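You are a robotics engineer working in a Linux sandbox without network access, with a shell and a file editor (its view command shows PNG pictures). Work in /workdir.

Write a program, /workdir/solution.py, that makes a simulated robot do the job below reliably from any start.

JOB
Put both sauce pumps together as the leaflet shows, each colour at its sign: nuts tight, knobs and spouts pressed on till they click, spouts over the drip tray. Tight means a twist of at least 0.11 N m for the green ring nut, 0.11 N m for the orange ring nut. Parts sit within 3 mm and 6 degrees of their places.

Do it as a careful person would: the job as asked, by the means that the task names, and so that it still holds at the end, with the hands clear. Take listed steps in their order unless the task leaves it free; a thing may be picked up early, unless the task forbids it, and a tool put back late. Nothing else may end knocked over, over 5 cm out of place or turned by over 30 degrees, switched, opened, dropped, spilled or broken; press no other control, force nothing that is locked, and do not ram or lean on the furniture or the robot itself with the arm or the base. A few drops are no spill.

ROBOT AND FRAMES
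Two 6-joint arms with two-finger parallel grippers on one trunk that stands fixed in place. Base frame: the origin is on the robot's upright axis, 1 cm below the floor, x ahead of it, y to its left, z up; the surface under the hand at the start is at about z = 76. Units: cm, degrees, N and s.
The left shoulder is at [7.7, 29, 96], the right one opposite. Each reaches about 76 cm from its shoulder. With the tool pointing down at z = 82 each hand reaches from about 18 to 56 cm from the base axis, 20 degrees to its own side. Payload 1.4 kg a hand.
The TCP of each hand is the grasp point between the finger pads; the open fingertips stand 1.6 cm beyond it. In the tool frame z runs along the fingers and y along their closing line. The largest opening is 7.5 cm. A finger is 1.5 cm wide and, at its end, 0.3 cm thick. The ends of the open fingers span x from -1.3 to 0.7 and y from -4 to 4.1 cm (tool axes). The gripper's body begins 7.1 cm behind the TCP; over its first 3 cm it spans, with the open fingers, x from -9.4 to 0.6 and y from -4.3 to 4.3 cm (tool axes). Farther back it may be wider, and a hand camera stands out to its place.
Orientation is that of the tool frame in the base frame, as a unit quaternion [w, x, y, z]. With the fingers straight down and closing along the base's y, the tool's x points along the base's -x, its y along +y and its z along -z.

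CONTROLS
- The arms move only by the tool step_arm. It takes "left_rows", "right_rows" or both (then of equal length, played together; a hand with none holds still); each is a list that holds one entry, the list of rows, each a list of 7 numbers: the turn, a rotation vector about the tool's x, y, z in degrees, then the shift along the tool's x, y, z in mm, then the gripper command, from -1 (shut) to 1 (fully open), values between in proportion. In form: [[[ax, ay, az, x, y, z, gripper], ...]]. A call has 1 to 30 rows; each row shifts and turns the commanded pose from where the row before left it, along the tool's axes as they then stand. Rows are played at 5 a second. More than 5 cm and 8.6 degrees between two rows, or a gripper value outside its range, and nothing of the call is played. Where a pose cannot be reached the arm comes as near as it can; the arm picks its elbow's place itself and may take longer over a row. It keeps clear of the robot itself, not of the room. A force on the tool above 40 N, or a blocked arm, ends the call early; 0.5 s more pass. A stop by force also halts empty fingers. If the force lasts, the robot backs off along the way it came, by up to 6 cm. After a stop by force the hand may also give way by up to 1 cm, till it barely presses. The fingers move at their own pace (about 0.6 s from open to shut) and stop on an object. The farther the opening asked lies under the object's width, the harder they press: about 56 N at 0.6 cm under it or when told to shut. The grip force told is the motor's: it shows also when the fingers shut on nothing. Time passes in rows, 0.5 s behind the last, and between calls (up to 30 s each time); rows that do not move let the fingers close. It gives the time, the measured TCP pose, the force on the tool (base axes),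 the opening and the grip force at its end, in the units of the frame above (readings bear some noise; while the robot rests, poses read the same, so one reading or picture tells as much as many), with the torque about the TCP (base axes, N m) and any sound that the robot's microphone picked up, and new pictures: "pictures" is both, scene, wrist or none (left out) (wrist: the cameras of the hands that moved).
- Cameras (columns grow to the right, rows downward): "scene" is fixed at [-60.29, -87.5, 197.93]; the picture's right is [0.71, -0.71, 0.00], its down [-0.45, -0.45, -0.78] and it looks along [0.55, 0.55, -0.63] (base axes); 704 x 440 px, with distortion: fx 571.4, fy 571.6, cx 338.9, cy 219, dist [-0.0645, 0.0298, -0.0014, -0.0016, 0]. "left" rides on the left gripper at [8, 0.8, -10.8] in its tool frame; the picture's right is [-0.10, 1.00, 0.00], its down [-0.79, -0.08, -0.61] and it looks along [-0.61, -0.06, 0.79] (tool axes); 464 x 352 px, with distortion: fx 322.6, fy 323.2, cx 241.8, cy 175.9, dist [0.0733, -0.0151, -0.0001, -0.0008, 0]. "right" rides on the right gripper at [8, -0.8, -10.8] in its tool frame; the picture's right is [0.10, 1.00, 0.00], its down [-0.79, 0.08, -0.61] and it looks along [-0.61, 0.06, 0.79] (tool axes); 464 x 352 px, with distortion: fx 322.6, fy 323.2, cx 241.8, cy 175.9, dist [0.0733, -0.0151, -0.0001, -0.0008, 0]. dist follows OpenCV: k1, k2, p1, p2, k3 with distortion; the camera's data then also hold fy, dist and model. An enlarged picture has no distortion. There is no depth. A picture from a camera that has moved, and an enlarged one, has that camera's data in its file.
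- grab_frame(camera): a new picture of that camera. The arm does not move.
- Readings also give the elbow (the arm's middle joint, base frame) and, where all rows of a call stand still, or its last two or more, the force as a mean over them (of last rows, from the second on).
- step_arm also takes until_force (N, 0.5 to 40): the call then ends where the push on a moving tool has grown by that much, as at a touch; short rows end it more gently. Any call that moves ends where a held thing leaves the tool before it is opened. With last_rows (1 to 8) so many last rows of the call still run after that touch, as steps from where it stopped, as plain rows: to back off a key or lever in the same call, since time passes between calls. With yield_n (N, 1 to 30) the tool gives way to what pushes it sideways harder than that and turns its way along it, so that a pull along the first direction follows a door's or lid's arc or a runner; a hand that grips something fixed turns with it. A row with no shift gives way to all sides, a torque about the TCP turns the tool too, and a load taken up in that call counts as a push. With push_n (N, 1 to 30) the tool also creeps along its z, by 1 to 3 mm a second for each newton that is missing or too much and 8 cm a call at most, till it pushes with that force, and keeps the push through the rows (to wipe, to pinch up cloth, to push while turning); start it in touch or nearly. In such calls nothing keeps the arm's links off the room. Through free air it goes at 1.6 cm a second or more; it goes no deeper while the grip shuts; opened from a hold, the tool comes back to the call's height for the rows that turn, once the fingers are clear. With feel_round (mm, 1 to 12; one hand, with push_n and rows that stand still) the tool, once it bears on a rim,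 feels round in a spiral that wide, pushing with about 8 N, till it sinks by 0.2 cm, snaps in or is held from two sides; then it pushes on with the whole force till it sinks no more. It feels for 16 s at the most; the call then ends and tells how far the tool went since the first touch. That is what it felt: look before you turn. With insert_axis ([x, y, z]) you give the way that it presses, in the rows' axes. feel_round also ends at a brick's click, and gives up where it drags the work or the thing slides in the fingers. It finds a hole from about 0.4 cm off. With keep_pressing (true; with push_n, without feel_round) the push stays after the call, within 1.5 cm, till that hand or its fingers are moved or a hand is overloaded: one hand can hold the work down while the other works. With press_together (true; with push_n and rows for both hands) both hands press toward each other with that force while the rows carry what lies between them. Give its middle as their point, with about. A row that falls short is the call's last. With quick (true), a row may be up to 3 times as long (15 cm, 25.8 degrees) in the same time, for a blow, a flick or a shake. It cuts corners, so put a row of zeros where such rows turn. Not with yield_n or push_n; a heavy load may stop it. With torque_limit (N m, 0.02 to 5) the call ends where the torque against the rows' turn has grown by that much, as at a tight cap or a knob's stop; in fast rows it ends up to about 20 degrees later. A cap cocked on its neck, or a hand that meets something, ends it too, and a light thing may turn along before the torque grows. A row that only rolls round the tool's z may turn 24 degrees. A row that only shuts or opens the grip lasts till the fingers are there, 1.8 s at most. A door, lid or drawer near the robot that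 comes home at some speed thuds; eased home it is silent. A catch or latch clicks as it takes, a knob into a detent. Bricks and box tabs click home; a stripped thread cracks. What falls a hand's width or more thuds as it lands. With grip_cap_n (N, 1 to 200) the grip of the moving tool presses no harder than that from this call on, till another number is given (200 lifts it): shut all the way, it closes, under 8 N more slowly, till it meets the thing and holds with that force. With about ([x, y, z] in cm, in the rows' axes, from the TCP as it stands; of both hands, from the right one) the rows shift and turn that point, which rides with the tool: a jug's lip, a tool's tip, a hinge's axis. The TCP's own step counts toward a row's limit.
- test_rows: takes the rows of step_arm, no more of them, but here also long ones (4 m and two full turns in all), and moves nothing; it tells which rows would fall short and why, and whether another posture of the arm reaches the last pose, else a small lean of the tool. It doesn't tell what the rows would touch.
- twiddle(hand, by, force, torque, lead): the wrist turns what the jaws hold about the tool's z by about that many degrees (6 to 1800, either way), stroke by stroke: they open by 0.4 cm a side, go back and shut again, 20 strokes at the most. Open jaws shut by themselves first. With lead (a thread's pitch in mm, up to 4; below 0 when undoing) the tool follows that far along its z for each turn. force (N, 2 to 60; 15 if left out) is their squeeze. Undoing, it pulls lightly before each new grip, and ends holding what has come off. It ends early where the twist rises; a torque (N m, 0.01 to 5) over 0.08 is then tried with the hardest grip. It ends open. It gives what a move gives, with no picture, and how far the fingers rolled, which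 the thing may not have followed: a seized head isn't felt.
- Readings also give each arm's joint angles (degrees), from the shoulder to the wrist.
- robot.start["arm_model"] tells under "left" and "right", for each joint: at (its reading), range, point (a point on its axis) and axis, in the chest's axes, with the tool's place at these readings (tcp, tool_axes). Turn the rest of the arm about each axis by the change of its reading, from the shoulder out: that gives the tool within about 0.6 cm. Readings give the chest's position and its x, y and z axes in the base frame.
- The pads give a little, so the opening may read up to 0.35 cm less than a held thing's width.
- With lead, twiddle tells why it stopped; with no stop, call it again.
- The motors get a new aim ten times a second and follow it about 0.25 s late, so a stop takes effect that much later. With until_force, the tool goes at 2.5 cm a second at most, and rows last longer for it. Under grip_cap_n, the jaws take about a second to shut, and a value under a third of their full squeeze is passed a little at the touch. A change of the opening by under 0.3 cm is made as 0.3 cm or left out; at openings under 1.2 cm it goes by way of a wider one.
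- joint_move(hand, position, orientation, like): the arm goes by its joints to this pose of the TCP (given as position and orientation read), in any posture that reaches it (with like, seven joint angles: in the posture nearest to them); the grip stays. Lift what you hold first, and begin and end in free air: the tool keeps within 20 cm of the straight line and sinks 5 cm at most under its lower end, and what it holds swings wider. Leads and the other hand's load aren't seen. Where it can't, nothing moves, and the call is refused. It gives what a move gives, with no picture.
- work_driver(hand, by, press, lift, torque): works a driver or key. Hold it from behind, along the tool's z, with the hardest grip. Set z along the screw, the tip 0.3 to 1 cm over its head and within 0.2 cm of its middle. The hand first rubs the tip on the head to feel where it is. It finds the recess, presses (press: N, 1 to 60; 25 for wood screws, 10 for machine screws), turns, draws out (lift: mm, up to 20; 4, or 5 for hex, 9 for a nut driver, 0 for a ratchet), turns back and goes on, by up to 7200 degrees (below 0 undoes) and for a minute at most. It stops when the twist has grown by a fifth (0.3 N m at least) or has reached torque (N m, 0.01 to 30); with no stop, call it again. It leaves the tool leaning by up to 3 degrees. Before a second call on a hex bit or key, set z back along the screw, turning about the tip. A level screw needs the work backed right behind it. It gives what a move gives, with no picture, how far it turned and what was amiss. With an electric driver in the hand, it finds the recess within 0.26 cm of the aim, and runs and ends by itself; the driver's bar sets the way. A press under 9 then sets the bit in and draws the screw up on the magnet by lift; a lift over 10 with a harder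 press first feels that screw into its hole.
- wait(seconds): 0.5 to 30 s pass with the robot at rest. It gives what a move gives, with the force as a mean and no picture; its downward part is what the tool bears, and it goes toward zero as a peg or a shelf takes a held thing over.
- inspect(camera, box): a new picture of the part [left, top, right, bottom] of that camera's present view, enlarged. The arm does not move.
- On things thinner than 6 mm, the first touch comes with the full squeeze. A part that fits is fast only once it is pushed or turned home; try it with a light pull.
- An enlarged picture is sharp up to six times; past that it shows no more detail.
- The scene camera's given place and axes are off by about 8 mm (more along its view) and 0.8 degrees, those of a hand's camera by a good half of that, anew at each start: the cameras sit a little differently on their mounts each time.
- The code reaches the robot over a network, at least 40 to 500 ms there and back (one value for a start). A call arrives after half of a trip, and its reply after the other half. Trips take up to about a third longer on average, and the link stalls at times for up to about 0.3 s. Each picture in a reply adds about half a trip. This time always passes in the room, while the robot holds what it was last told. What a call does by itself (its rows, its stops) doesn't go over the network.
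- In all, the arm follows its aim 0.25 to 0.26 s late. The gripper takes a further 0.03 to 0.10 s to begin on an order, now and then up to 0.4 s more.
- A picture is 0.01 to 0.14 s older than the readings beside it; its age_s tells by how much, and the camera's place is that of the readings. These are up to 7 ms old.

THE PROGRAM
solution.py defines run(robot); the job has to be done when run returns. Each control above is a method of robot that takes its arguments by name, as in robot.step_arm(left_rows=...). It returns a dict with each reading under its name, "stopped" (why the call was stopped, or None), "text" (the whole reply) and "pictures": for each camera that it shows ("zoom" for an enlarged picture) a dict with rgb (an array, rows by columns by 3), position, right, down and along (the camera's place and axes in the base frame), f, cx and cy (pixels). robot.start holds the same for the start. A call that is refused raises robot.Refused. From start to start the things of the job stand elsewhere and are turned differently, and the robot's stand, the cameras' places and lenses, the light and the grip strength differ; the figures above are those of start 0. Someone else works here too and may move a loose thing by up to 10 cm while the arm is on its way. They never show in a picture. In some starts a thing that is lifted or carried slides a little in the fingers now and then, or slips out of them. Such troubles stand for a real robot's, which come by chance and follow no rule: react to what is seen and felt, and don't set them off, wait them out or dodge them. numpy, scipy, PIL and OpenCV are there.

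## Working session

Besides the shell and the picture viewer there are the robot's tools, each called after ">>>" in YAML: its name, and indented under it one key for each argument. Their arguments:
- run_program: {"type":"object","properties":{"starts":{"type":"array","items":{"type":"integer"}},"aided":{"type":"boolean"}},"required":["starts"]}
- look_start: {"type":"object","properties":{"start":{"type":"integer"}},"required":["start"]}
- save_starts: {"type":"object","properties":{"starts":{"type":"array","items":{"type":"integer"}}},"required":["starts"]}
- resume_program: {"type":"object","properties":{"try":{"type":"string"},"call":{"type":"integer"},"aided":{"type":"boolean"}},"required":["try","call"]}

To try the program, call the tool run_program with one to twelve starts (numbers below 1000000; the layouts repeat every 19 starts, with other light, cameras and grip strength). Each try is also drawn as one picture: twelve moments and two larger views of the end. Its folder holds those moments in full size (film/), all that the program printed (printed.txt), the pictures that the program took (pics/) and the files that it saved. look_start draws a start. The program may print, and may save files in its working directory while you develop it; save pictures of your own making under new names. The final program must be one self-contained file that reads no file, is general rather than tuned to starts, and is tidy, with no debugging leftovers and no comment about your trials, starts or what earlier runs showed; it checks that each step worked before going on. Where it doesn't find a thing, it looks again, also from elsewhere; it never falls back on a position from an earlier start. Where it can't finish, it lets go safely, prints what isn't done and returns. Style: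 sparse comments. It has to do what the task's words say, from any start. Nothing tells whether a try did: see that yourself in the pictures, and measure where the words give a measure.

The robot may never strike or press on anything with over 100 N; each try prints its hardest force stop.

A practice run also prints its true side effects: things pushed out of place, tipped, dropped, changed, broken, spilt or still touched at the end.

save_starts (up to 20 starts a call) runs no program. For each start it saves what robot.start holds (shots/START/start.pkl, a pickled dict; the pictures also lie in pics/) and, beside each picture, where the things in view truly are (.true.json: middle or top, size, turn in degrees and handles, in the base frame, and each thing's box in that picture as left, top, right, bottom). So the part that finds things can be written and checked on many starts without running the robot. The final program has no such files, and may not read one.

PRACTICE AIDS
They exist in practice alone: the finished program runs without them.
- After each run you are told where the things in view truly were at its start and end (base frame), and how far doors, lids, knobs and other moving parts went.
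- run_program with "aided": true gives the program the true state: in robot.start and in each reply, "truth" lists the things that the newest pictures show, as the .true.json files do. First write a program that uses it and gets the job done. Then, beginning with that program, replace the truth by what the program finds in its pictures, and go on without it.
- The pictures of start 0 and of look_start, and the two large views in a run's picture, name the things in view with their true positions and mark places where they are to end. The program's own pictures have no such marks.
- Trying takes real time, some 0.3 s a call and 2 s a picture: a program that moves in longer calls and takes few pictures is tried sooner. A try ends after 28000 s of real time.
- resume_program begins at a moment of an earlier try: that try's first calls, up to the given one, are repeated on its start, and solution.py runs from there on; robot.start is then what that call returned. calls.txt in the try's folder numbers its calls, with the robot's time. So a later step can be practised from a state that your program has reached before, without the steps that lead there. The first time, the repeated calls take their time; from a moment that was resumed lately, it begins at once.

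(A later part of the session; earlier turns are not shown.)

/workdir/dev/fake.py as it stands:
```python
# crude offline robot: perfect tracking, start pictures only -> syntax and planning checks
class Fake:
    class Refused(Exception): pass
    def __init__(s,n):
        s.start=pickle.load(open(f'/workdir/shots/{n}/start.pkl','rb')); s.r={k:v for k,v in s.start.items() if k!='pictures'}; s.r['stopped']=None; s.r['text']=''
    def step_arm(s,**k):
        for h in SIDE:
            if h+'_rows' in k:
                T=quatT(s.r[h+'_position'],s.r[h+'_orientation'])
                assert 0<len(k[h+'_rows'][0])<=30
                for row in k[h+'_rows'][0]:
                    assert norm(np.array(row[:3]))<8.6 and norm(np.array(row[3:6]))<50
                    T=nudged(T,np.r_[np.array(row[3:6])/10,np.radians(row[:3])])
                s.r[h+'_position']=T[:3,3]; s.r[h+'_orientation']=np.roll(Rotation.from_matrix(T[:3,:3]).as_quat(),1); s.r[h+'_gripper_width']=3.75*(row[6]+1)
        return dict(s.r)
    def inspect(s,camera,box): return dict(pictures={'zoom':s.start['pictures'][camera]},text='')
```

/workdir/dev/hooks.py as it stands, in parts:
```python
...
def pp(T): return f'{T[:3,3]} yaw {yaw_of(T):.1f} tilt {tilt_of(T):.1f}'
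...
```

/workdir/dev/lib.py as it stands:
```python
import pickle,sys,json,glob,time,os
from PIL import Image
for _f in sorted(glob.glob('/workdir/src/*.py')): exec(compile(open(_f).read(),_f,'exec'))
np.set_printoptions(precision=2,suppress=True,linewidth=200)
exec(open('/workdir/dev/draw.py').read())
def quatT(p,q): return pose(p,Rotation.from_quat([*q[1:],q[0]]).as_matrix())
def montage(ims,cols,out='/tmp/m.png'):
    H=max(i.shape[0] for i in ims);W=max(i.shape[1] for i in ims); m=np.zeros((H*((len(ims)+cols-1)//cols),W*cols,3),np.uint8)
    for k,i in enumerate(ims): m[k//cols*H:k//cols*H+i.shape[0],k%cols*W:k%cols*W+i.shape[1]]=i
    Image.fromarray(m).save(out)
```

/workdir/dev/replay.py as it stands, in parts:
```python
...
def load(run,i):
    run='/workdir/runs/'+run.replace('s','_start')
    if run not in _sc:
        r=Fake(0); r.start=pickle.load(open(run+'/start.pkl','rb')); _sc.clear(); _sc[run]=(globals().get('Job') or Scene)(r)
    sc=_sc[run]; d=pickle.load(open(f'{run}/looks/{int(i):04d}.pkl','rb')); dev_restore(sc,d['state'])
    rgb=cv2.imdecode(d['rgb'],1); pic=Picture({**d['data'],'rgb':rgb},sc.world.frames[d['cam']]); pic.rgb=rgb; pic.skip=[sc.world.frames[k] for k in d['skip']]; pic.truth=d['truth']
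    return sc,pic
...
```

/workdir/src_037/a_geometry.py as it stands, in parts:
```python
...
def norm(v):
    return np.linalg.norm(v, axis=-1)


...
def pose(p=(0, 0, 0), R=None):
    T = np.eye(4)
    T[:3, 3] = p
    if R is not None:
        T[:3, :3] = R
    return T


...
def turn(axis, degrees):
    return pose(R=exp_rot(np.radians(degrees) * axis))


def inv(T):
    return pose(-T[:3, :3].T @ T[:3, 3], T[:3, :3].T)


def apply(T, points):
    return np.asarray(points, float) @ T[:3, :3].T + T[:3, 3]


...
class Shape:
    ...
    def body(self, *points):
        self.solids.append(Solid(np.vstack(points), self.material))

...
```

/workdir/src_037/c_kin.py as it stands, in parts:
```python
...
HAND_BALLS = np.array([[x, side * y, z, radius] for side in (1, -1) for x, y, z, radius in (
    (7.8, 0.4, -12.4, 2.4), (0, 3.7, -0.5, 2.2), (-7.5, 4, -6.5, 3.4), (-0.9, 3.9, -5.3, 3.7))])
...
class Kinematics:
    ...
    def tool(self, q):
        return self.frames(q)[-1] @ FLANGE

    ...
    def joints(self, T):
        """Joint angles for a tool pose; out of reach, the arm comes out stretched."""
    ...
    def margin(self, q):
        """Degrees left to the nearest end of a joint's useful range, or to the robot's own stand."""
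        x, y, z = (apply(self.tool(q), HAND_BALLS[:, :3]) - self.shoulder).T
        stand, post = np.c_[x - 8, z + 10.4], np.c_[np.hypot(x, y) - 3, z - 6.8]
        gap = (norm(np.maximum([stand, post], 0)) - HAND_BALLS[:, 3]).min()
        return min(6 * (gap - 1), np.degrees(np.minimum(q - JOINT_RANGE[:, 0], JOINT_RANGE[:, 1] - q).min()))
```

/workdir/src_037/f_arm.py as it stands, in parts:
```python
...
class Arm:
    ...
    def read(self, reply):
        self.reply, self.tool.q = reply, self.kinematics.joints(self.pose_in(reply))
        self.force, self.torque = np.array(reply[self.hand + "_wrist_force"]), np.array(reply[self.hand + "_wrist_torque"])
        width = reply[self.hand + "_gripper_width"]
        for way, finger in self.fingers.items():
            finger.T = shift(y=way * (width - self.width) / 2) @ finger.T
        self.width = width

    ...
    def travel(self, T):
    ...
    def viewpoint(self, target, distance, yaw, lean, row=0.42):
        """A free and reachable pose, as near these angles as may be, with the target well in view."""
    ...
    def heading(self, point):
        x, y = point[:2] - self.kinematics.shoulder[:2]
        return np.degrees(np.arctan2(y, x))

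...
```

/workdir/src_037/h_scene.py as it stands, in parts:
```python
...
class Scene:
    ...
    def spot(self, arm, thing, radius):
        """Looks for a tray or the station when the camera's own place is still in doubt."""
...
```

```bash
cd /workdir && cat src/c_kin.py src/f_arm.py
```

```text
# ---------------------------------------------------------------- arm kinematics

UPPER_ARM, FOREARM, WRIST, SHOULDER_OUT = 26.4, (24.5, 6.0), 7.4, 2.0
FLANGE = pose((16.63, 0, -4.4), [[0, 0, 1], [0, 1, 0], [-1, 0, 0]])
JOINT_AXES = np.array([Z, Y, Y, Y, Z, X])
LINKS = np.array([[0, 0, 0], [SHOULDER_OUT, 0, 0], [0, 0, UPPER_ARM], [FOREARM[0], 0, FOREARM[1]], [WRIST, 0, 0], [0, 0, 0]])
JOINT_ENDS = np.radians([[-145, 145], [-87, 117], [-73, 84], [-87.8, 87.8], [-85, 85], [-117.8, 117.8]])
JOINT_RANGE = JOINT_ENDS + np.outer(np.radians([25, 5, 4.5, 0.2, 5, 0.2]), [1, -1])
FINGERS_DOWN = turn(Y, 180)
HAND_BALLS = np.array([[x, side * y, z, radius] for side in (1, -1) for x, y, z, radius in (
    (7.8, 0.4, -12.4, 2.4), (0, 3.7, -0.5, 2.2), (-7.5, 4, -6.5, 3.4), (-0.9, 3.9, -5.3, 3.7))])


def tool_pose(p, yaw, lean):
    """The tool at p, its fingers leaning forward from straight down."""
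    return pose(p) @ turn(Z, yaw) @ turn(Y, -lean) @ FINGERS_DOWN


class Kinematics:
    def __init__(self, start, hand):
        points = np.array(start["arm_model"][hand]["point"])
        self.shoulder = np.r_[points[0, :2], points[1, 2]] + np.round(start["chest position"], 1)

    def frames(self, q):
        frames = [pose(self.shoulder)]
        for link, axis, angle in zip(LINKS, JOINT_AXES, q):
            frames.append(frames[-1] @ pose(link, exp_rot(axis * angle)))
        return frames[1:]

    def tool(self, q):
        return self.frames(q)[-1] @ FLANGE

    def jacobian(self, q, T):
        """How a frame T that rides on the hand moves, in its own axes, with each joint."""
        frames = np.array(self.frames(q))
        axes = np.einsum("nij,nj->ni", frames[:, :3, :3], JOINT_AXES)
        return np.c_[np.cross(axes, T[:3, 3] - frames[:, :3, 3]) @ T[:3, :3], axes @ T[:3, :3]].T

    def joints(self, T):
        """Joint angles for a tool pose; out of reach, the arm comes out stretched."""
        W = T @ inv(FLANGE)
        x, y, z = W[:3, 3] - self.shoulder
        heading = np.arctan2(y, x)
        M = exp_rot(-heading * Z) @ W[:3, :3]
        pitch = np.arctan2(-M[2, 0], M[0, 0])
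        r, z = np.hypot(x, y) - SHOULDER_OUT - WRIST * np.cos(pitch), z + WRIST * np.sin(pitch)
        fore = np.hypot(*FOREARM)
        bend = np.arccos(np.clip((r * r + z * z - UPPER_ARM ** 2 - fore ** 2) / (2 * UPPER_ARM * fore), -1, 1))
        shoulder = np.arctan2(r, z) - np.arctan2(fore * np.sin(bend), UPPER_ARM + fore * np.cos(bend))
        elbow = bend - np.arctan2(*FOREARM)
        return np.array([heading, shoulder, elbow, pitch - shoulder - elbow,
                         np.arcsin(np.clip(M[1, 0], -1, 1)), np.arctan2(-M[1, 2], M[1, 1])])

    def margin(self, q):
        """Degrees left to the nearest end of a joint's useful range, or to the robot's own stand."""
        x, y, z = (apply(self.tool(q), HAND_BALLS[:, :3]) - self.shoulder).T
        stand, post = np.c_[x - 8, z + 10.4], np.c_[np.hypot(x, y) - 3, z - 6.8]
        gap = (norm(np.maximum([stand, post], 0)) - HAND_BALLS[:, 3]).min()
        return min(6 * (gap - 1), np.degrees(np.minimum(q - JOINT_RANGE[:, 0], JOINT_RANGE[:, 1] - q).min()))


# ---------------------------------------------------------------- moving an arm

FULL_OPENING = 7.5
PAD = shift(z=1.0)
STIFFNESS = np.array([80, 80, 80, 17, 17, 17])
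RUN_UP = np.radians([0.8, 1.2, 1.2, 1.3, 1.5, 1.5])


class Trouble(Exception):
    pass


def raised(T, height):
    return shift(z=height) @ T


def line(A, B, step=3.0):
    d = between(A, B)
    n = int(max(norm(d[:3]) / step, np.degrees(norm(d[3:])) / (2 * step))) + 1
    return [nudged(A, d * i / n) for i in range(1, n + 1)]


class Arm:
    """Drives the true hand along a path, leading each joint by as much as its friction holds it back."""

    def __init__(self, robot, world, hand):
        self.robot, self.world, self.hand, self.side = robot, world, hand, SIDE[hand]
        self.kinematics = Kinematics(robot.start, hand)
        self.command = self.pose_in(robot.start)
        self.tool = Tool(world, hand + " hand", self.kinematics, self.kinematics.joints(self.command))
        lens = robot.start["pictures"][hand]
        axes = Rotation.from_matrix(np.transpose([lens["right"], lens["down"], lens["along"]])).as_matrix()
        mount = inv(self.command) @ pose(lens["position"], axes)
        self.camera = Frame(world, hand + " camera", self.tool, mount, play(0.4, 0.4, 0.6, 0.6))
        self.view = Picture(lens, self.camera)
        self.fingers = {way: Frame(world, hand + " finger", self.tool, shift(), play(0.02, 0.02, 1.5, 1.5), finger_shape(way))
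                        for way in (1, -1)}
        self.width, self.opening, self.sighted, self.clicks = 0.0, FULL_OPENING, False, 0
        self.friction, self.partner = np.radians([0.3, 0.7, 0.7, 0.7, 0.6, 0.4]), None
        self.extreme, self.aim = self.tool.q, self.tool.q
        self.read(robot.start)

    def pose_in(self, reply):
        quaternion = np.roll(reply[self.hand + "_orientation"], -1)
        return pose(reply[self.hand + "_position"], Rotation.from_quat(quaternion).as_matrix())

    def read(self, reply):
        self.reply, self.tool.q = reply, self.kinematics.joints(self.pose_in(reply))
        self.force, self.torque = np.array(reply[self.hand + "_wrist_force"]), np.array(reply[self.hand + "_wrist_torque"])
        width = reply[self.hand + "_gripper_width"]
        for way, finger in self.fingers.items():
            finger.T = shift(y=way * (width - self.width) / 2) @ finger.T
        self.width = width

    def send(self, commands, **options):
        rows = []
        for command in commands:
            for T in line(self.command, command, 4.2):
                d, self.command = between(self.command, T), T
                rows.append(np.r_[np.degrees(d[3:]), 10 * d[:3], 2 * self.opening / FULL_OPENING - 1].tolist())
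        for i in range(0, len(rows), 30):
            try:
                self.read(self.robot.step_arm(**{self.hand + "_rows": [rows[i:i + 30]]}, **options))
            except self.robot.Refused as refusal:
                self.reply = {**self.reply, "stopped": str(refusal), "text": ""}
            self.clicks += any(sound in self.reply["text"] for sound in ("snap", "click"))
            if norm(between(self.partner.pose_in(self.reply), self.partner.pose_in(self.partner.reply))) > 0.08:
                self.partner.read(self.reply)
            if self.reply["stopped"] or "out of reach" in self.reply["text"] and np.abs(rows)[:, :6].max() > 0.01:
                self.command, self.aim = self.pose_in(self.reply), self.tool.q
                raise Trouble(self.reply["stopped"] or f"the {self.hand} arm fell short")

    def run(self, joints, free=True, strain=0.0):
        """In free air, where the joints come to rest also tells where the command truly is."""
        tool, before, commands = self.tool, self.tool.links(), []
        for q, extra in zip(joints, np.broadcast_to(strain, (len(joints), 6))):
            tool.way = np.where((self.extreme - q) * tool.way > np.radians(0.1), -tool.way, tool.way)
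            self.extreme, self.aim = np.where((q - self.extreme) * tool.way > 0, q, self.extreme), q
            commands.append(self.led(q + extra))
        self.send(commands)
        if free:
            error = tool.links() - self.aim
            sliding = ((tool.links() - np.vstack([before, joints])) * tool.way).max(0) > np.radians(0.25)
            self.command = self.led(self.aim + (sliding | (error * tool.way < 0)) * (error - 0.5 * np.clip(error, -0.003, 0.003)))

    def led(self, q):
        return self.kinematics.tool(np.clip(q + self.tool.way * (self.friction + self.tool.backlash), *JOINT_ENDS.T))

    def follow(self, path, free=True):
        self.run([self.tool.joints(T) for T in path], free)

    def goal(self):
        return self.kinematics.tool(self.aim + self.tool.bias + self.tool.drift)

    def move(self, T, step=3.0, free=True):
        self.follow(line(self.goal(), T, step), free)

    def reach(self, T, tolerance):
        """Moves slowly to T, corrects what it falls short, and tells how far off it stays."""
        for _ in range(3):
            self.move(T, 0.45)
            miss = norm((self.tool.pose() - T) @ PAD[:, 3])
            if miss < tolerance or self.force[2] > 6:
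                break
        return miss

    def gauge_friction(self):
        middle, lags = self.aim, []
        for way in (1, -1):
            swing = way * np.radians([2.5, 3, -3, 3, 3, 3])
            self.run([middle - swing] * 2 + list(np.linspace(middle - swing, middle, 10)), free=False)
            lags.append((self.kinematics.joints(self.command) - self.tool.q) * self.tool.way)
        self.friction = np.clip(np.mean(lags, 0), 0.002, 0.06)
        self.command = self.led(self.tool.links())

    def settle(self, T, tolerance, point=(0, 0, 1)):
        """Eases down to T with every joint already sliding the way it must go on down."""
        q, above = self.tool.joints(T), self.tool.joints(raised(T, 1.2))
        start = above - np.where(q - above > -1e-3, RUN_UP, -RUN_UP)
        for attempt in range(4):
            self.run([self.tool.joints(raised(self.goal(), 0.8)), start] + [q + (start - q) * s * s for s in np.linspace(1, 0, 11)])
            error = apply(self.tool.pose(), point) - apply(T, point)
            if norm(error * [1, 1, 0.4]) < tolerance * (1 + 0.2 * attempt):
                return

    def grip(self, opening, force=None):
        self.opening = min(opening, FULL_OPENING)
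        self.send([self.command] * (6 if force else 3), **({"grip_cap_n": force} if force else {}))

    def strain(self, T, point, force, twist=0.0):
        """How far the joints must be led past T to push down at a point and twist about the vertical."""
        J = self.kinematics.jacobian(self.kinematics.joints(T), pose(point))
        return np.array([0, 0, -force / 100, 0, 0, twist]) @ J / STIFFNESS

    def bear(self, T, point, force, radius=0.0, twist=0.0):
        """Presses straight down at a point of the hand at T, rubbing round and twisting about it if asked."""
        circle = ring(radius, 0, 8)
        rub = [*circle, *(k * circle[i] for i in (0, 2) for k in (1, 0.3, -0.3, -1))] if radius else []
        path = [pose(point + step) @ turn(Z, twist * np.sin(1.2 * i)) @ pose(-point) @ T for i, step in enumerate(rub)]
        self.run([self.tool.joints(P) for P in [T] * 2 + path + [T] * 2], False, self.strain(T, point, force))

    def margin(self, T):
        return self.kinematics.margin(self.tool.joints(T))

    def bones(self, q):
        ends = [frame[:3, 3] for frame in self.kinematics.frames(q)[2:5]] + list(apply(self.kinematics.tool(q), [(4, 0, -12), (0, 0, -3)]))
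        return np.vstack([np.linspace(a, b, 8) for a, b in zip(ends, ends[1:])])

    def apart(self, T, other=None):
        """How far this arm, with its hand at T, is from the other: as that stands, or with its hand at a given pose."""
        q = self.partner.tool.q if other is None else self.partner.tool.joints(other)
        return norm(self.bones(self.tool.joints(T))[:, None] - self.partner.bones(q)).min()

    def obstacles(self, ignore=()):
        things = [thing for thing in self.world.things() if not thing.rests_on(self.tool) and thing not in ignore]
        return np.vstack([apply(thing.pose(), thing.shape.cloud) for thing in things])

    def room(self, T, cloud, opening=None, load=True):
        """The gap between the hand at T, with what it holds, and anything else."""
        bodies = [(T, self.tool.shape, 0.7)]
        bodies += [(T @ shift(y=way * (opening or self.width) / 2), f.shape, 0) for way, f in self.fingers.items()]
        bodies += [(T @ part.T, part.shape, 0) for part in self.world.things() if load and isinstance(part, Part) and part.parent is self.tool]
        cloud, gap = cloud[norm(cloud - apply(T, (-2, 0, -6))) < 22], 3.0
        for B, shape, spare in bodies:
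            local = apply(inv(B), cloud)
            for solid in shape.solids:
                near = local[norm(local - solid.centre) < solid.radius + 4]
                height = apply(B, solid.points)[:, 2].min() - self.world.table.T[2, 3]
                gap = min(gap, solid.distance(near).min(initial=height) - spare)
        return gap

    def routes(self, here, T):
        """Up, across and down, the lowest first; from under the leaflet the hand must draw back before it rises."""
        for back, level in itertools.product((0, 2.5, 6), min(here[2, 3], T[2, 3]) + np.arange(0, 30, 1.5)):
            start = shift(-back) @ here
            A, B = (raised(P, max(0, level - P[2, 3])) for P in (start, T))
            halfway = pose((A + B)[:3, 3] / 2, self.kinematics.tool((self.tool.joints(A) + self.tool.joints(B)) / 2)[:3, :3])
            yield line(here, start, 2) + line(start, A, 2), [A] + line(A, halfway) + line(halfway, B) + [B]

    def detours(self, here, T):
        """Ways through a high and half folded posture."""
        for up, down, share, fold in itertools.product((8, 4, 0, 13), (0, 4, 9), (0.5, 0, 1), ((20, -15, 55), (0, -5, 50))):
            A, B = raised(here, up), raised(T, down)
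            start, end = self.tool.joints(A), self.tool.joints(B)
            via = np.r_[start[0] + share * (end - start)[0], np.radians(fold), 0, 0]
            joints = np.vstack([np.linspace(a, b, int(12 * norm(a - b)) + 2) for a, b in ((start, via), (via, end))])
            yield line(here, A, 2), [self.kinematics.tool(q + self.tool.bias + self.tool.drift) for q in joints] + [B]

    def travel(self, T):
        here, cloud = self.goal(), self.obstacles()
        at_start, margin = self.room(here, cloud), min(0, self.margin(here)) - 0.7
        apart = min(19, self.apart(here) - 1) if self.apart(T) > 19 else 19
        for gap, ways in ((2.0, self.routes), (1.0, self.routes), (0.4, self.routes), (0.4, self.detours), (-0.5, self.routes)):
            for away, across in ways(here, T):
                demands = [(P, gap) for P in across[-1:] + across] + [(P, min(gap, at_start - 0.3, 0.7)) for P in away]
                if all(self.margin(P) > margin and self.apart(P) > apart and self.room(P, cloud) > least for P, least in demands):
                    self.follow(away + across)
                    if across[-1][2, 3] > T[2, 3] + 0.1:
                        self.move(T, 1.5)
                    return
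        raise Trouble(f"no clear way for the {self.hand} hand")

    def rise_clear(self):
        cloud = self.obstacles()
        poses = [raised(self.goal(), height) for height in range(13)]
        self.move(max(poses, key=lambda T: min(self.room(T, cloud), 1.5) - (self.margin(T) < -0.7)), 0.6, free=False)

    def viewpoint(self, target, distance, yaw, lean, row=0.42):
        """A free and reachable pose, as near these angles as may be, with the target well in view."""
        cloud, ray = self.obstacles(), self.view.rays(self.view.centre[None] * [1, row])[0]
        offers = itertools.product(range(-60, 61, 10), range(-30, 41, 10), (0, 4, 8, 14))
        for swing, tip, farther in sorted(offers, key=lambda offer: norm(np.multiply(offer, [1, 1, 3]))):
            T = tool_pose(target, yaw + swing, lean + tip) @ pose(-apply(self.camera.T, ray * (distance + farther)))
            if self.margin(T) > 3 and T[0, 3] > 20 and self.apart(T) > 23 and self.room(T, cloud) > 2.5:
                return T
        raise Trouble(f"no place for the {self.hand} hand to look from")

    def heading(self, point):
        x, y = point[:2] - self.kinematics.shoulder[:2]
        return np.degrees(np.arctan2(y, x))

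    def picture(self, points=None, border=1.5):
        """A picture from this hand's camera, enlarged round the points if any are given."""
        size = self.view.size
        low, span = np.zeros(2), size
        if points is not None:
            seen = apply(inv(self.camera.pose()), points)
            pixels = np.clip(self.view.project(seen), 0, size)
            span = np.ptp(pixels, axis=0) + 2 * border * self.view.f / seen[:, 2].mean()
            span = size * np.clip((span / size).max(), 0.2, 1)
            low = np.clip((pixels.min(0) + pixels.max(0) - span) / 2, 0, size - span)
        reply = self.robot.inspect(camera=self.hand, box=np.r_[low, low + span].astype(int).tolist())
        self.tool.wander()
        self.partner.tool.wander()
        unsure = [self.partner] if self.sighted else [self, self.partner]
        return Picture(reply["pictures"]["zoom"], self.camera, [finger for arm in unsure for finger in arm.fingers.values()])
```

View /workdir/runs/037_start39/film.png

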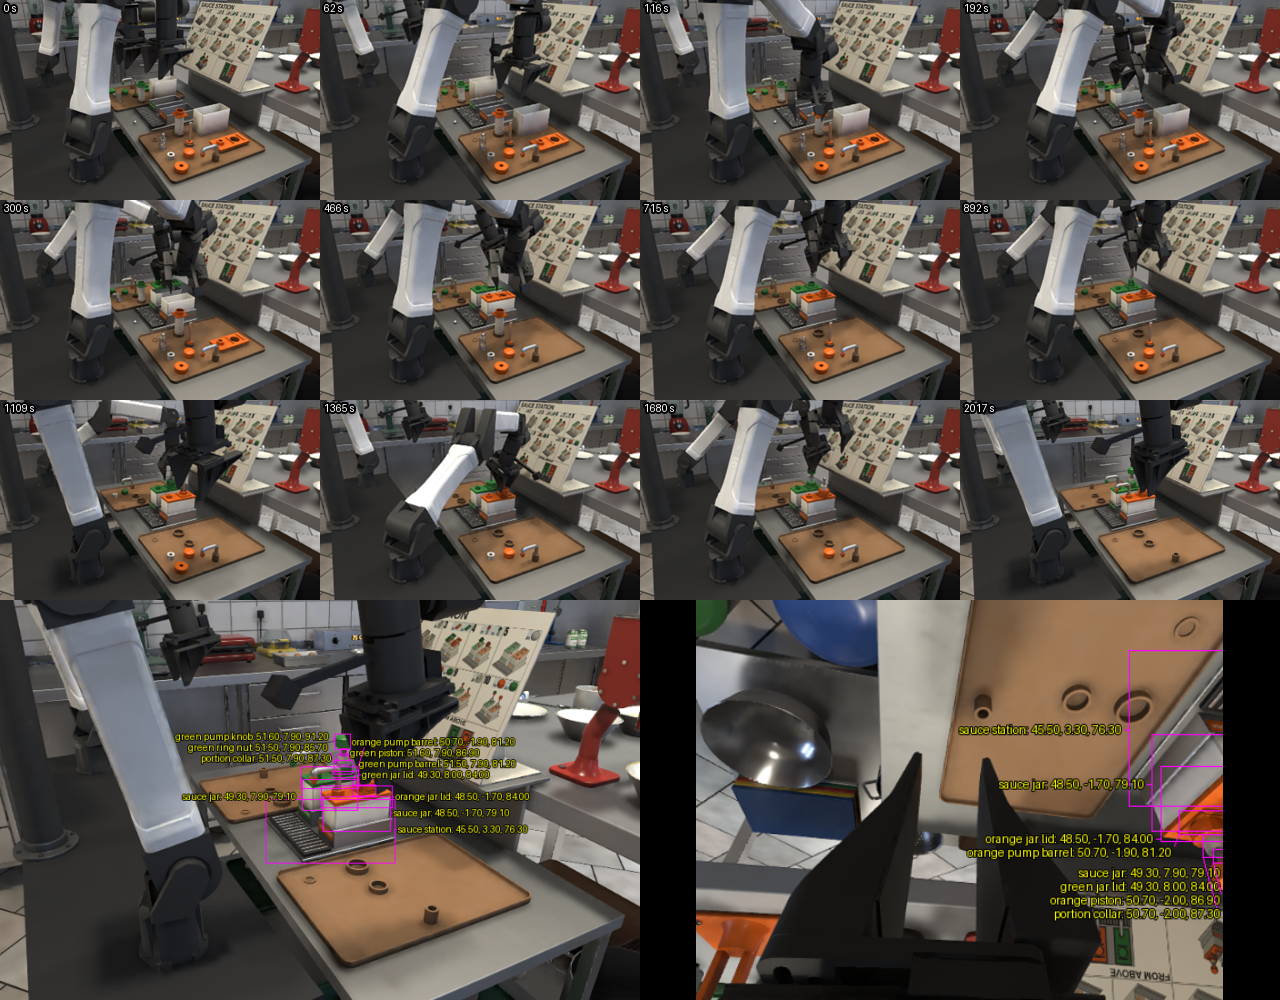

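```bash
cd /workdir && cat runs/037_start38/calls.txt | cut -c1-400; ls runs/037_start38 runs/037_start38/*/ | head -50; cat dev/hooks.py; grep -h "robot's body" runs/*/printed.txt | cut -c1-250 | head -20
```

```text
1 1.8 s step_arm
2 3.6 s step_arm
3 6.6 s step_arm
4 9.6 s step_arm
5 11.9 s step_arm
6 12.0 s inspect
7 15.6 s step_arm
8 16.5 s step_arm
9 17.4 s step_arm
10 19.6 s step_arm
11 22.2 s step_arm
runs/037_start38:
calls.txt
film
film.png
looks
pics
printed.txt
solution.py
start.pkl

runs/037_start38/film/:
00_0s.png
01_0s.png
02_7s.png
03_7s.png
04_7s.png
05_12s.png
06_12s.png
07_17s.png
08_17s.png
09_17s.png
10_22s.png
11_22s.png

runs/037_start38/looks/:
0006.jpg
0006.pkl

runs/037_start38/pics/:
000_left.json
000_left.png
000_right.json
000_right.png
000_scene.json
000_scene.png
008_zoom.json
008_zoom.png


# ================================================================ DEV HOOKS
import pickle,time,os,sys,traceback
from PIL import Image
np.set_printoptions(precision=2,suppress=True,linewidth=200)
class DEV: calls=0; scene=None; n=0; truth=None; t0=time.time(); last=None
class Spy:
    def __init__(s,r): s._r=r; s.start=r.start; s.Refused=r.Refused
    def __getattr__(s,name):
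        f=getattr(s._r,name)
        def g(**k):
            r=f(**k); DEV.calls+=1
            if r.get('truth'): DEV.truth=r['truth']
            if 'time_s' in r: DEV.last=r
            if name=='step_arm' and max(r['left_wrist_torque'][2],r['right_wrist_torque'][2])>0.17: print('   Mz',r['left_wrist_torque'][2],r['right_wrist_torque'][2])
            ex=[l for l in r['text'].split('\n') if l and not l.startswith(('left_','right_','chest','time_s','left joints','right joints','truth'))] if name!='inspect' else []
            ex=[l for l in ex if not ('rows' in l and 'played' in l and len(l)<40)]
            if ex or r.get('stopped'): print(f'   [{DEV.calls}] {name}:',r.get('stopped'),ex)
            return r
        return g
def dev_state(sc):
    w=sc.world; ix={f:i for i,f in enumerate(w.frames)}
    simple=lambda o:{k:(v.copy() if isinstance(v,np.ndarray) else v) for k,v in o.__dict__.items() if isinstance(v,(np.ndarray,float,int,bool,np.floating,np.bool_))}
    return dict(P=w.P.astype(np.float64),frames=[(ix.get(f.parent),simple(f)) for f in w.frames],arms=[simple(a) for a in sc.arms],calls=DEV.calls,hands=[sc.arms.index(p.arm) for p in sc.parts])
def dev_restore(sc,st):
    w=sc.world; w.P=st['P'].copy()
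    for f,(p,d) in zip(w.frames,st['frames']): f.parent=None if p is None else w.frames[p]; f.__dict__.update({k:v for k,v in d.items() if k!='height'})
    for a,d in zip(sc.arms,st['arms']): a.__dict__.update(d)
    for i,p in enumerate(sc.parts):
        if 'hands' in st: p.arm=sc.arms[st['hands'][i]]
        else: p.done=p.rests_on(sc.station)
    DEV.calls=st['calls']
_pi=Picture.__init__
def _pinit(s,data,*a):
    _pi(s,data,*a); s.data={k:v for k,v in data.items() if k!='rgb'}; s.rgb=np.asarray(data['rgb']); s.call=DEV.calls; s.saved=False; s.truth=DEV.truth
Picture.__init__=_pinit
_fit=World.fit
def _wfit(s,pictures,skip=(),change=None,width=1.0):
    for picture in pictures:
      if DEV.scene and not picture.saved:
        picture.saved=True; os.makedirs('looks',exist_ok=True); st=dev_state(DEV.scene)
        pickle.dump(dict(state=st,data=picture.data,cam=s.frames.index(picture.camera),skip=[s.frames.index(f) for f in [*skip,*picture.skip]],rgb=cv2.imencode('.png',picture.rgb)[1],truth=picture.truth),open(f'looks/{picture.call:04d}.pkl','wb'))
    DEV.pics=pictures
    DEV.fit=_fit(s,pictures,skip,change,width); return DEV.fit
World.fit=_wfit
def short(f): return ''.join(x[:1] if i==0 and ' ' in f.name else x[:4] for i,x in enumerate(f.name.split()))
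_acc=World.accept
def _wacc(s,fit):
    _acc(s,fit)
    for p in DEV.pics if DEV.scene else ():
        print(f'   look {p.call} {p.camera.name[0]} x{p.f/332:.1f}',' '.join(f'{short(o.thing)}:{o.support*100:.0f}' for o in fit.outlines if o.picture is p))
        Image.fromarray(overlay(s,p,p.rgb,1,f'{p.call} {p.camera.name[0]}')).save(f'looks/{p.call:04d}.jpg',quality=88)
World.accept=_wacc
def pp(T): return f'{T[:3,3]} yaw {yaw_of(T):.1f} tilt {tilt_of(T):.1f}'
def dev_wrap(cls,name,fmt=None):
    f=getattr(cls,name)
    def g(s,*a,**k):
        r=f(s,*a,**k); print(f'  {name}[{DEV.calls}]',fmt(s,r,*a,**k) if fmt else ''); return r
    setattr(cls,name,g)
dev_wrap(Arm,'gauge_friction',lambda s,r:f'{np.degrees(s.friction)}')
dev_wrap(Arm,'settle',lambda s,r,T,tol,point=(0,0,1):f'err {apply(s.tool.pose(),point)-apply(T,point)} F {s.force}')
dev_wrap(Arm,'travel',lambda s,r,T:f'{s.hand} to {T[:3,3]} err {s.tool.pose()[:3,3]-T[:3,3]} q {np.degrees(s.tool.q).round()}')

def checkpoint(sc,tag):
    os.makedirs('cp',exist_ok=True); pickle.dump(dict(state=dev_state(sc),last={k:v for k,v in DEV.last.items() if k!='pictures'}),open(f'cp/{DEV.calls:04d}.pkl','wb')); print(f'== {tag} @call {DEV.calls} t={DEV.last["time_s"]:.0f} real={time.time()-DEV.t0:.0f}')
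def dev_job(robot):
    spy=Spy(robot)
    if 'FROM' in globals():
        d='/workdir/runs/'+FROM[0].replace('s','_start',1); spy.start=pickle.load(open(d+'/start.pkl','rb'))
    pickle.dump(spy.start,open('start.pkl','wb'))
    sc=DEV.scene=Job(spy)
    if 'FROM' in globals():
        f=f'{d}/cp/{FROM[1]:04d}.pkl'; c=pickle.load(open(f if os.path.exists(f) else f.replace('/cp/','/looks/'),'rb')); dev_restore(sc,c['state']); DEV.last=c.get('last',{'time_s':0})
    return sc
dev_wrap(Arm,'grip',lambda s,r,*a,**k:f'{s.hand} {a} width {s.width} F {s.force} grip {s.reply[s.hand+"_finger_force"]}')
dev_wrap(Arm,'move',lambda s,r,T,*a,**k:f'{s.hand} err {s.tool.pose()[:3,3]-T[:3,3]} F {s.force} M {s.torque}')
_sees=Scene.sees
def sees(s,arm,part,*a):
    r=_sees(s,arm,part,*a); print(f'  sees[{DEV.calls}] {part.name} {bool(r)} {DEV.fit.proof(part):.2f} {pp(part.pose())}'); return r
Scene.sees=sees
dev_wrap(Scene,'finds',lambda s,r,arm,p:f'{p.name} {bool(r)} {r:.2f} {DEV.fit.proof(p):.2f} {pp(p.pose())}')
dev_wrap(Scene,'spot',lambda s,r,arm,t,*a:f'{t.name} {r} {pp(t.pose())}')
dev_wrap(Scene,'likeliest',lambda s,r,p,*a:f'{p.name} score {r.score(p):.2f} proof {r.proof(p):.2f} station {r.score(s.station):.2f}')
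_fp=lambda s,r,*a:r and f'{s.part.name} {r.arm.hand} cost {r.cost:.0f} lean {180-tilt_of(r.grasp):.0f} pad {(r.grasp@PAD)[:3,3]} goal {pp(r.goal)}'
dev_wrap(Planner,'to_seat',_fp); dev_wrap(Planner,'to_stopover',_fp)
dev_wrap(Job,'sight',lambda s,r,part:f'{part.name} {r.score(part):.2f} off {pp(inv(part.seat()@turn(Z,part.spin))@part.pose())} pad {(inv(part.T)@PAD)[:3,3]} lean {180-tilt_of(part.T):.1f}')
dev_wrap(Arm,'bear',lambda s,r,T,p,*a:f'{a} d {apply(s.tool.pose()@inv(T),p)-p} F {s.force} M {s.torque}')
dev_wrap(Job,'work_in',lambda s,r,part,g:f'{r} rise {part.rise():.2f} goal {g:.2f} miss {part.miss():.2f}')
dev_wrap(Job,'stroke',lambda s,r,*a:f'{r[[0,-1]]}')
dev_wrap(Job,'twist',lambda s,r,n,a:f'{r[0]} {r[1]} rise {n.rise():.2f} '+tr(n.pump.name+' ring'))
dev_wrap(Job,'check_seat',lambda s,r,p:f'{p.name} {pp(inv(p.seat())@p.pose())}')
dev_wrap(Job,'press',lambda s,r,p:f'{r}')
def tr(*names): return ' | '.join(f"{t['name'].split()[-1]} {t['centre']} y{t['yaw']:.0f} t{t['tilt']}" for t in DEV.truth or [] if any(n in t['name'] for n in names))
@contextlib.contextmanager
def reported():
    try: yield
    except Trouble as t: print(f"Trouble: {t}.")
    except Exception: print('Trouble: EXCEPTION'); traceback.print_exc(file=sys.stdout)
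   [7] step_arm: None ["left hand out of reach, approached as far as the arm can: row 10 (row 10: the arm would meet the robot's body; short by 0.5 cm and 0.0 degrees)"]
   [9] step_arm: None ["left hand out of reach, approached as far as the arm can: row 1 (row 1: the arm would meet the robot's body; short by 0.7 cm and 0.0 degrees)"]
   [223] step_arm: None ["left hand out of reach, approached as far as the arm can: row 4 (row 4: the arm would meet the robot's body; short by 0.5 cm and 0.0 degrees)"]
{'stopped': None, 'text': "right hand would fall short: row 1 (row 1: the arm would meet the robot's body; short by 3.5 cm and 12.0 degrees; no clear posture reaches the last pose from here)", 'right hand would fall short': "row 1 (row 1: the arm wou
   [7] step_arm: None ["left hand out of reach, approached as far as the arm can: row 10 (row 10: the arm would meet the robot's body; short by 0.5 cm and 0.0 degrees)"]
   [9] step_arm: None ["left hand out of reach, approached as far as the arm can: row 1 (row 1: the arm would meet the robot's body; short by 0.6 cm and 0.0 degrees)"]
   [7] step_arm: None ["left hand out of reach, approached as far as the arm can: row 9 (row 9: the arm would meet the robot's body; short by 1.5 cm and 1.0 degrees)"]
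```

```bash
cd /workdir && cat dev/replay.py; ls dev
```

```text
exec(open('/workdir/dev/lib.py').read()); exec(open('/workdir/dev/fake.py').read())
_h=open('/workdir/dev/hooks.py').read()
class DEV: calls=0
exec(_h[_h.index('def dev_state'):_h.index('_pi=Picture')]); exec(_h[_h.index('def short'):_h.index('_acc=')]); exec(_h[_h.index('def pp('):_h.index('def dev_wrap')])
_sc={}
def load(run,i):
    run='/workdir/runs/'+run.replace('s','_start')
    if run not in _sc:
        r=Fake(0); r.start=pickle.load(open(run+'/start.pkl','rb')); _sc.clear(); _sc[run]=(globals().get('Job') or Scene)(r)
    sc=_sc[run]; d=pickle.load(open(f'{run}/looks/{int(i):04d}.pkl','rb')); dev_restore(sc,d['state'])
    rgb=cv2.imdecode(d['rgb'],1); pic=Picture({**d['data'],'rgb':rgb},sc.world.frames[d['cam']]); pic.rgb=rgb; pic.skip=[sc.world.frames[k] for k in d['skip']]; pic.truth=d['truth']
    return sc,pic
def looks(run): return sorted(int(f[-8:-4]) for f in glob.glob('/workdir/runs/'+run.replace('s','_start')+'/looks/*.pkl'))
def loadcp(run,i):
    sc,_=load(run,looks(run)[0]); dev_restore(sc,pickle.load(open('/workdir/runs/'+run.replace('s','_start')+f'/cp/{i:04d}.pkl','rb'))['state']); return sc
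def why(sc,arm,T,opening=None,ignore=()):
    return {th.name:round(float(r),2) for th in sc.world.things() if not th.rests_on(arm.tool) and th not in ignore for r in [arm.room(T,apply(th.pose(),th.shape.cloud),opening)] if r<0.7}
a_geometry_old.py
armfit.py
ba.py
ba1.pkl
ba2.pkl
base0.py
draw.py
dry.py
dry_fall.py
dry_why.py
fake.py
hooks.py
kin0.py
lib.py
proofs.py
replay.py
shapes_fit.py
sights.py
t1.py
t2.py
x_body.py
x_carry.py
x_desc.py
x_draw.py
x_fall.py
x_first.py
x_nut.py
x_peek.py
x_survey.py
```

```bash
cd /workdir && cat dev/x_body.py; cat dev/fake.py; grep -l "robot's body" runs/*/printed.txt; ls runs/*/*.pkl | grep -v start.pkl; cat > /tmp/b1.py <<'E'
exec(open('/workdir/dev/replay.py').read())
sc,pic=load('037s38',6)
arm=sc.arms[0]; tray=sc.pumps[0].tray
print(pp(tray.pose()), arm.kinematics.shoulder)
tray.T=inv(tray.parent.pose())@pose((33.97,24.7,73.96))@turn(Z,-2.4)
t=apply(tray.pose(),(-6,0,0)); arm.opening=5.0
T=arm.viewpoint(t,30,arm.heading(t),0,0.85)
print(pp(T),np.degrees(arm.tool.joints(T)),arm.margin(T))
def fol(path,free=True):
    for P in path: print(pp(P),np.degrees(arm.tool.joints(P)).round(1),round(arm.margin(P),1))
arm.follow=fol
arm.travel(T)
E
python3 /tmp/b1.py
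```

```text
def run(robot):
    sc=Job(robot); rng=np.random.default_rng(0); out=[]
    for arm in sc.arms:
        arm.move(tool_pose((30, arm.side * 34, 103), 0, 12))
    for arm in sc.arms:
        n=0
        while n<(700 if arm.side>0 else 300):
            p=np.array([rng.uniform(16,36),arm.side*rng.uniform(-8,50),rng.choice([77,77,84,92,104])])
            T=tool_pose(p,arm.heading(p)+rng.uniform(-100,100),rng.uniform(-15,45))
            if arm.margin(T)<1: continue
            d=between(arm.command,T); n+=1
            r=robot.test_rows(**{arm.hand+'_rows':[[np.r_[np.degrees(d[3:]),10*d[:3],1].tolist()]]})
            out.append((arm.hand,T,r['text']))
            if n<3: print(r)
    pickle.dump(out,open('body.pkl','wb'))
# crude offline robot: perfect tracking, start pictures only -> syntax and planning checks
class Fake:
    class Refused(Exception): pass
    def __init__(s,n):
        s.start=pickle.load(open(f'/workdir/shots/{n}/start.pkl','rb')); s.r={k:v for k,v in s.start.items() if k!='pictures'}; s.r['stopped']=None; s.r['text']=''
    def step_arm(s,**k):
        for h in SIDE:
            if h+'_rows' in k:
                T=quatT(s.r[h+'_position'],s.r[h+'_orientation'])
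                assert 0<len(k[h+'_rows'][0])<=30
                for row in k[h+'_rows'][0]:
                    assert norm(np.array(row[:3]))<8.6 and norm(np.array(row[3:6]))<50
                    T=nudged(T,np.r_[np.array(row[3:6])/10,np.radians(row[:3])])
                s.r[h+'_position']=T[:3,3]; s.r[h+'_orientation']=np.roll(Rotation.from_matrix(T[:3,:3]).as_quat(),1); s.r[h+'_gripper_width']=3.75*(row[6]+1)
        return dict(s.r)
    def inspect(s,camera,box): return dict(pictures={'zoom':s.start['pictures'][camera]},text='')
runs/017_start0/printed.txt
runs/018_start0/printed.txt
runs/019_start0/printed.txt
runs/037_start38/printed.txt
runs/003_start1/log.pkl
runs/004_start1/log.pkl
runs/006_start1/log.pkl
runs/018_start0/body.pkl
[41.5 25.5 76. ] yaw 0.0 tilt 0.0 [ 6. 30. 96.]
[20.62 29.15 88.28] yaw 157.1 tilt 180.0 [ -7.81 -14.53  49.79  54.73  -0.    15.13] 6.637039330541046
[ 33.17  26.99 100.49] yaw 172.3 tilt 175.0 [-6.5  5.5  2.5 77.  -0.1  1.2] 10.6
[ 33.17  26.99 100.49] yaw 172.3 tilt 175.0 [-6.5  5.5  2.5 77.  -0.1  1.2] 10.6
[ 33.17  26.99 100.49] yaw 172.3 tilt 175.0 [-6.5  5.5  2.5 77.  -0.1  1.2] 10.6
[31.08 27.35 98.45] yaw 169.8 tilt 175.8 [-6.6  1.4 11.6 72.9 -0.1  3.6] 14.7
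[28.99 27.71 96.42] yaw 167.2 tilt 176.7 [-6.8 -2.4 20.  69.  -0.1  6. ] 18.6
[26.89 28.07 94.38] yaw 164.7 tilt 177.5 [-7.  -5.8 28.  65.3 -0.1  8.3] 22.3
[24.8  28.43 92.35] yaw 162.2 tilt 178.3 [-7.2 -9.  35.5 61.8 -0.1 10.7] 25.8
[22.71 28.79 90.31] yaw 159.6 tilt 179.2 [ -7.5 -11.9  42.8  58.3  -0.   12.9] 16.6
[20.62 29.15 88.28] yaw 157.1 tilt 180.0 [ -7.8 -14.5  49.8  54.7  -0.   15.1] 6.6
[20.62 29.15 88.28] yaw 157.1 tilt 180.0 [ -7.8 -14.5  49.8  54.7  -0.   15.1] 6.6
```

```bash
cd /workdir && cat > /tmp/b1.py <<'E'
exec(open('/workdir/dev/replay.py').read())
sc,pic=load('037s38',6)
arm=sc.arms[0]; tray=sc.pumps[0].tray
arm.picture=lambda *a,**k: pic
print(sc.spot(arm,tray,24))
print(pp(tray.pose()), arm.kinematics.shoulder, np.degrees(arm.tool.bias), np.degrees(arm.tool.backlash), np.degrees(arm.friction))
t=apply(tray.pose(),(-6,0,0)); arm.opening=5.0
T=arm.viewpoint(t,30,arm.heading(t),0,0.85)
print(pp(T),np.degrees(arm.tool.joints(T)),arm.margin(T))
def send(cmds,**k):
    for P in cmds: print(pp(P),np.degrees(arm.kinematics.joints(P)).round(1),round(arm.kinematics.margin(arm.kinematics.joints(P))/6+1,1))
arm.send=send
arm.travel(T)
d=pickle.load(open('runs/018_start0/body.pkl','rb'))
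def gap(k,T):
    x, y, z = (apply(T, HAND_BALLS[:, :3]) - k.shoulder).T
    stand, post = np.c_[x - 8, z + 10.4], np.c_[np.hypot(x, y) - 3, z - 6.8]
    return (norm(np.maximum([stand, post], 0)) - HAND_BALLS[:, 3]).min()
g=np.array([(gap(sc.arms[h=='right'].kinematics,T),"body" in t,T[2,3]) for h,T,t in d])
for lo in np.arange(-2,5,0.5):
    m=(g[:,0]>=lo)&(g[:,0]<lo+.5); print(lo,m.sum(),g[m,1].sum(), g[m&(g[:,1]>0),2] if lo>-1 else '')
E
python3 /tmp/b1.py; sed -n 1,120p src/e_world.py
```

```text
True
[33.97 24.7  73.96] yaw -2.4 tilt 0.0 [ 6. 30. 96.] [ 0.29  0.59  0.61  2.19 -0.12 -0.28] [-0.   -0.    0.    0.01 -0.    0.  ] [0.52 0.45 0.61 0.68 0.53 0.56]
[20.04 27.8  88.18] yaw 167.1 tilt 180.0 [-10.14 -15.65  49.78  52.4    0.12   3.38] 3.9397928814841796
[ 33.74  27.07 100.51] yaw 172.3 tilt 174.1 [-5.9  5.9  1.9 76.3 -0.6  1.8] 2.9
[ 33.74  27.07 100.51] yaw 172.3 tilt 174.1 [-5.9  5.9  1.9 76.3 -0.6  1.8] 2.9
[ 33.74  27.07 100.51] yaw 172.3 tilt 174.1 [-5.9  5.9  1.9 76.3 -0.6  1.8] 2.9
[31.19 26.74 98.41] yaw 170.1 tilt 173.6 [-7.4 -0.3 13.2 70.7 -0.6  2.5] 3.8
[29.27 27.16 96.41] yaw 168.9 tilt 172.7 [-7.9 -5.3 22.5 65.5  0.5  3.1] 4.7
[27.31 27.27 94.4 ] yaw 167.7 tilt 171.8 [ -8.5 -10.1  31.1  60.8   0.6   3.7] 5.5
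[25.35 27.38 92.35] yaw 166.9 tilt 173.2 [ -9.1 -12.4  37.8  57.9   0.6   3.9] 5.0
[23.38 27.49 90.3 ] yaw 166.2 tilt 174.6 [ -9.8 -14.4  44.2  54.9   0.6   4. ] 3.2
[21.42 27.59 88.24] yaw 165.4 tilt 176.0 [-10.7 -16.1  50.4  51.7   0.6   3.9] 1.6
[21.42 27.59 88.24] yaw 165.4 tilt 176.0 [-10.7 -16.1  50.4  51.7   0.6   3.9] 1.6
-2.0 19 18.0 
-1.5 18 15.0 
-1.0 21 20.0 
-0.5 22 17.0 [92. 84. 92. 77. 84. 77. 84. 84. 77. 84. 84. 84. 77. 77. 77. 77. 77.]
0.0 18 12.0 [84. 84. 77. 77. 77. 77. 77. 84. 77. 77. 77. 77.]
0.5 27 19.0 [84. 84. 77. 84. 84. 77. 77. 77. 84. 84. 77. 77. 77. 84. 77. 77. 92. 84. 77.]
1.0 22 11.0 [92. 77. 77. 84. 84. 77. 92. 77. 77. 77. 77.]
1.5 16 4.0 [77. 77. 77. 77.]
2.0 25 3.0 [77. 84. 77.]
2.5 21 0.0 []
3.0 33 0.0 []
3.5 23 0.0 []
4.0 16 0.0 []
4.5 45 0.0 []


# ---------------------------------------------------------------- where things are

@dataclasses.dataclass
class Fit:
    change: np.ndarray
    P: np.ndarray
    outlines: list

    def score(self, thing):
        """The share of the edges of a thing and its load that were found."""
        group = [o for o in self.outlines if o.thing.rests_on(thing)]
        return sum(o.support * len(o.pixel) for o in group) / (sum(len(o.pixel) for o in group) + 20)

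    def proof(self, thing):
        return max((o.proof() for o in self.outlines if o.thing is thing), default=0.0)

    def missing(self):
        """The things that should be in plain view and are not."""
        return {o.thing for o in self.outlines if o.support < 0.12 and len(o.pixel) > 80}


class Frame:
    """A pose relative to its parent; its error takes six entries of the world's state."""

    def __init__(self, world, name, parent, T, sigma, shape=None):
        self.world, self.name, self.shape, self.at = world, name, shape, world.reserve()
        self.lost = False
        world.frames.append(self)
        self.put(parent, T, sigma)

    def put(self, parent, T, sigma, about=np.eye(4)):
        self.parent, self.T = parent, T
        self.world.fade(self.at, 0, sigma, about)

    def loosen(self, sigma, about=np.eye(4)):
        self.world.fade(self.at, 1, sigma, about)

    def pose(self):
        return self.parent.pose() @ self.T if self.parent else self.T

    def known(self):
        return not self.lost and (not self.parent or self.parent.known())

    def rests_on(self, other):
        return self is other or bool(self.parent) and self.parent.rests_on(other)

    def locate(self, change, known):
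        """The pose after a change of the state, and how it moves with the state."""
        if self not in known:
            T = nudged(self.T, change[self.at])
            base, H = self.parent.locate(change, known) if self.parent else (np.eye(4), np.zeros((6, len(change))))
            H = adjoint(inv(T)) @ H
            H[:, self.at] += np.eye(6)
            known[self] = base @ T, H
        return known[self]

    def correct(self, change):
        self.T = nudged(self.T, change[self.at])


class Tool(Frame):
    """The true hand: the joints as read, plus a lasting bias and a drift with posture, less the backlash."""

    def __init__(self, world, name, kinematics, q):
        super().__init__(world, name, None, None, np.radians([2.0] * 6), hand_shape())
        self.kinematics, self.q, self.q_seen, self.way = kinematics, q, np.zeros(6), np.ones(6)
        self.bias, self.drift, self.backlash = np.zeros((3, 6))
        self.drift_at, self.backlash_at = world.reserve(), world.reserve()
        world.fade(self.backlash_at, 0, np.radians([0.15] * 6))

    def links(self):
        return self.q - self.way * self.backlash

    def pose(self):
        return self.kinematics.tool(self.links() + self.bias + self.drift)

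    def joints(self, T):
        return self.kinematics.joints(T) - self.bias - self.drift

    def locate(self, change, known):
        if self not in known:
            q = self.links() + self.bias + self.drift + change[self.at] + change[self.drift_at] - self.way * change[self.backlash_at]
            T, H = self.kinematics.tool(q), np.zeros((6, len(change)))
            J = self.kinematics.jacobian(q, T)
            H[:, self.at], H[:, self.drift_at], H[:, self.backlash_at] = J, J, -J * self.way
            known[self] = T, H
        return known[self]

    def correct(self, change):
        self.bias, self.drift = self.bias + change[self.at], self.drift + change[self.drift_at]
        self.backlash = self.backlash + change[self.backlash_at]

    def wander(self):
        travel = norm(self.q - self.q_seen)
        if travel > 0.001:
            keep = np.exp(-travel - 0.03)
            self.world.fade(self.drift_at, keep, np.radians([0.3] * 6) * np.sqrt(1 - keep ** 2))
            self.drift, self.q_seen = keep * self.drift, self.q


class Outline:
    """The edges of one thing as they should appear in a picture."""

    def __init__(self, thing, picture, known, chosen=None):
        (C, H_camera), (T, H_thing) = picture.camera.locate(None, known), thing.locate(None, known)
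        M = inv(C) @ T
        self.thing, self.picture, self.H = thing, picture, H_thing - adjoint(inv(M)) @ H_camera
        points, along, real = thing.shape.edges(inv(M)[:3, 3])
        if chosen is None:
            pixel = picture.project(apply(M, points))
            chosen = np.flatnonzero(real & picture.holds(pixel))
            cell = pixel[chosen] // 3 @ [1, 500] + 250000 * thing.shape.samples[chosen, 9]
            chosen = chosen[np.unique(cell, return_index=True)[1]]
        points, along = points[chosen], along[chosen] @ M[:3, :3].T
        seen = apply(M, points)
        flat, scale = seen[:, :2] / seen[:, 2:], picture.f / seen[:, 2]
        self.chosen, self.pixel, self.range = chosen, picture.project(seen), norm(seen)
        self.normal = unit(along[:, :2] - flat * along[:, 2:])[:, ::-1] * [1, -1]
```

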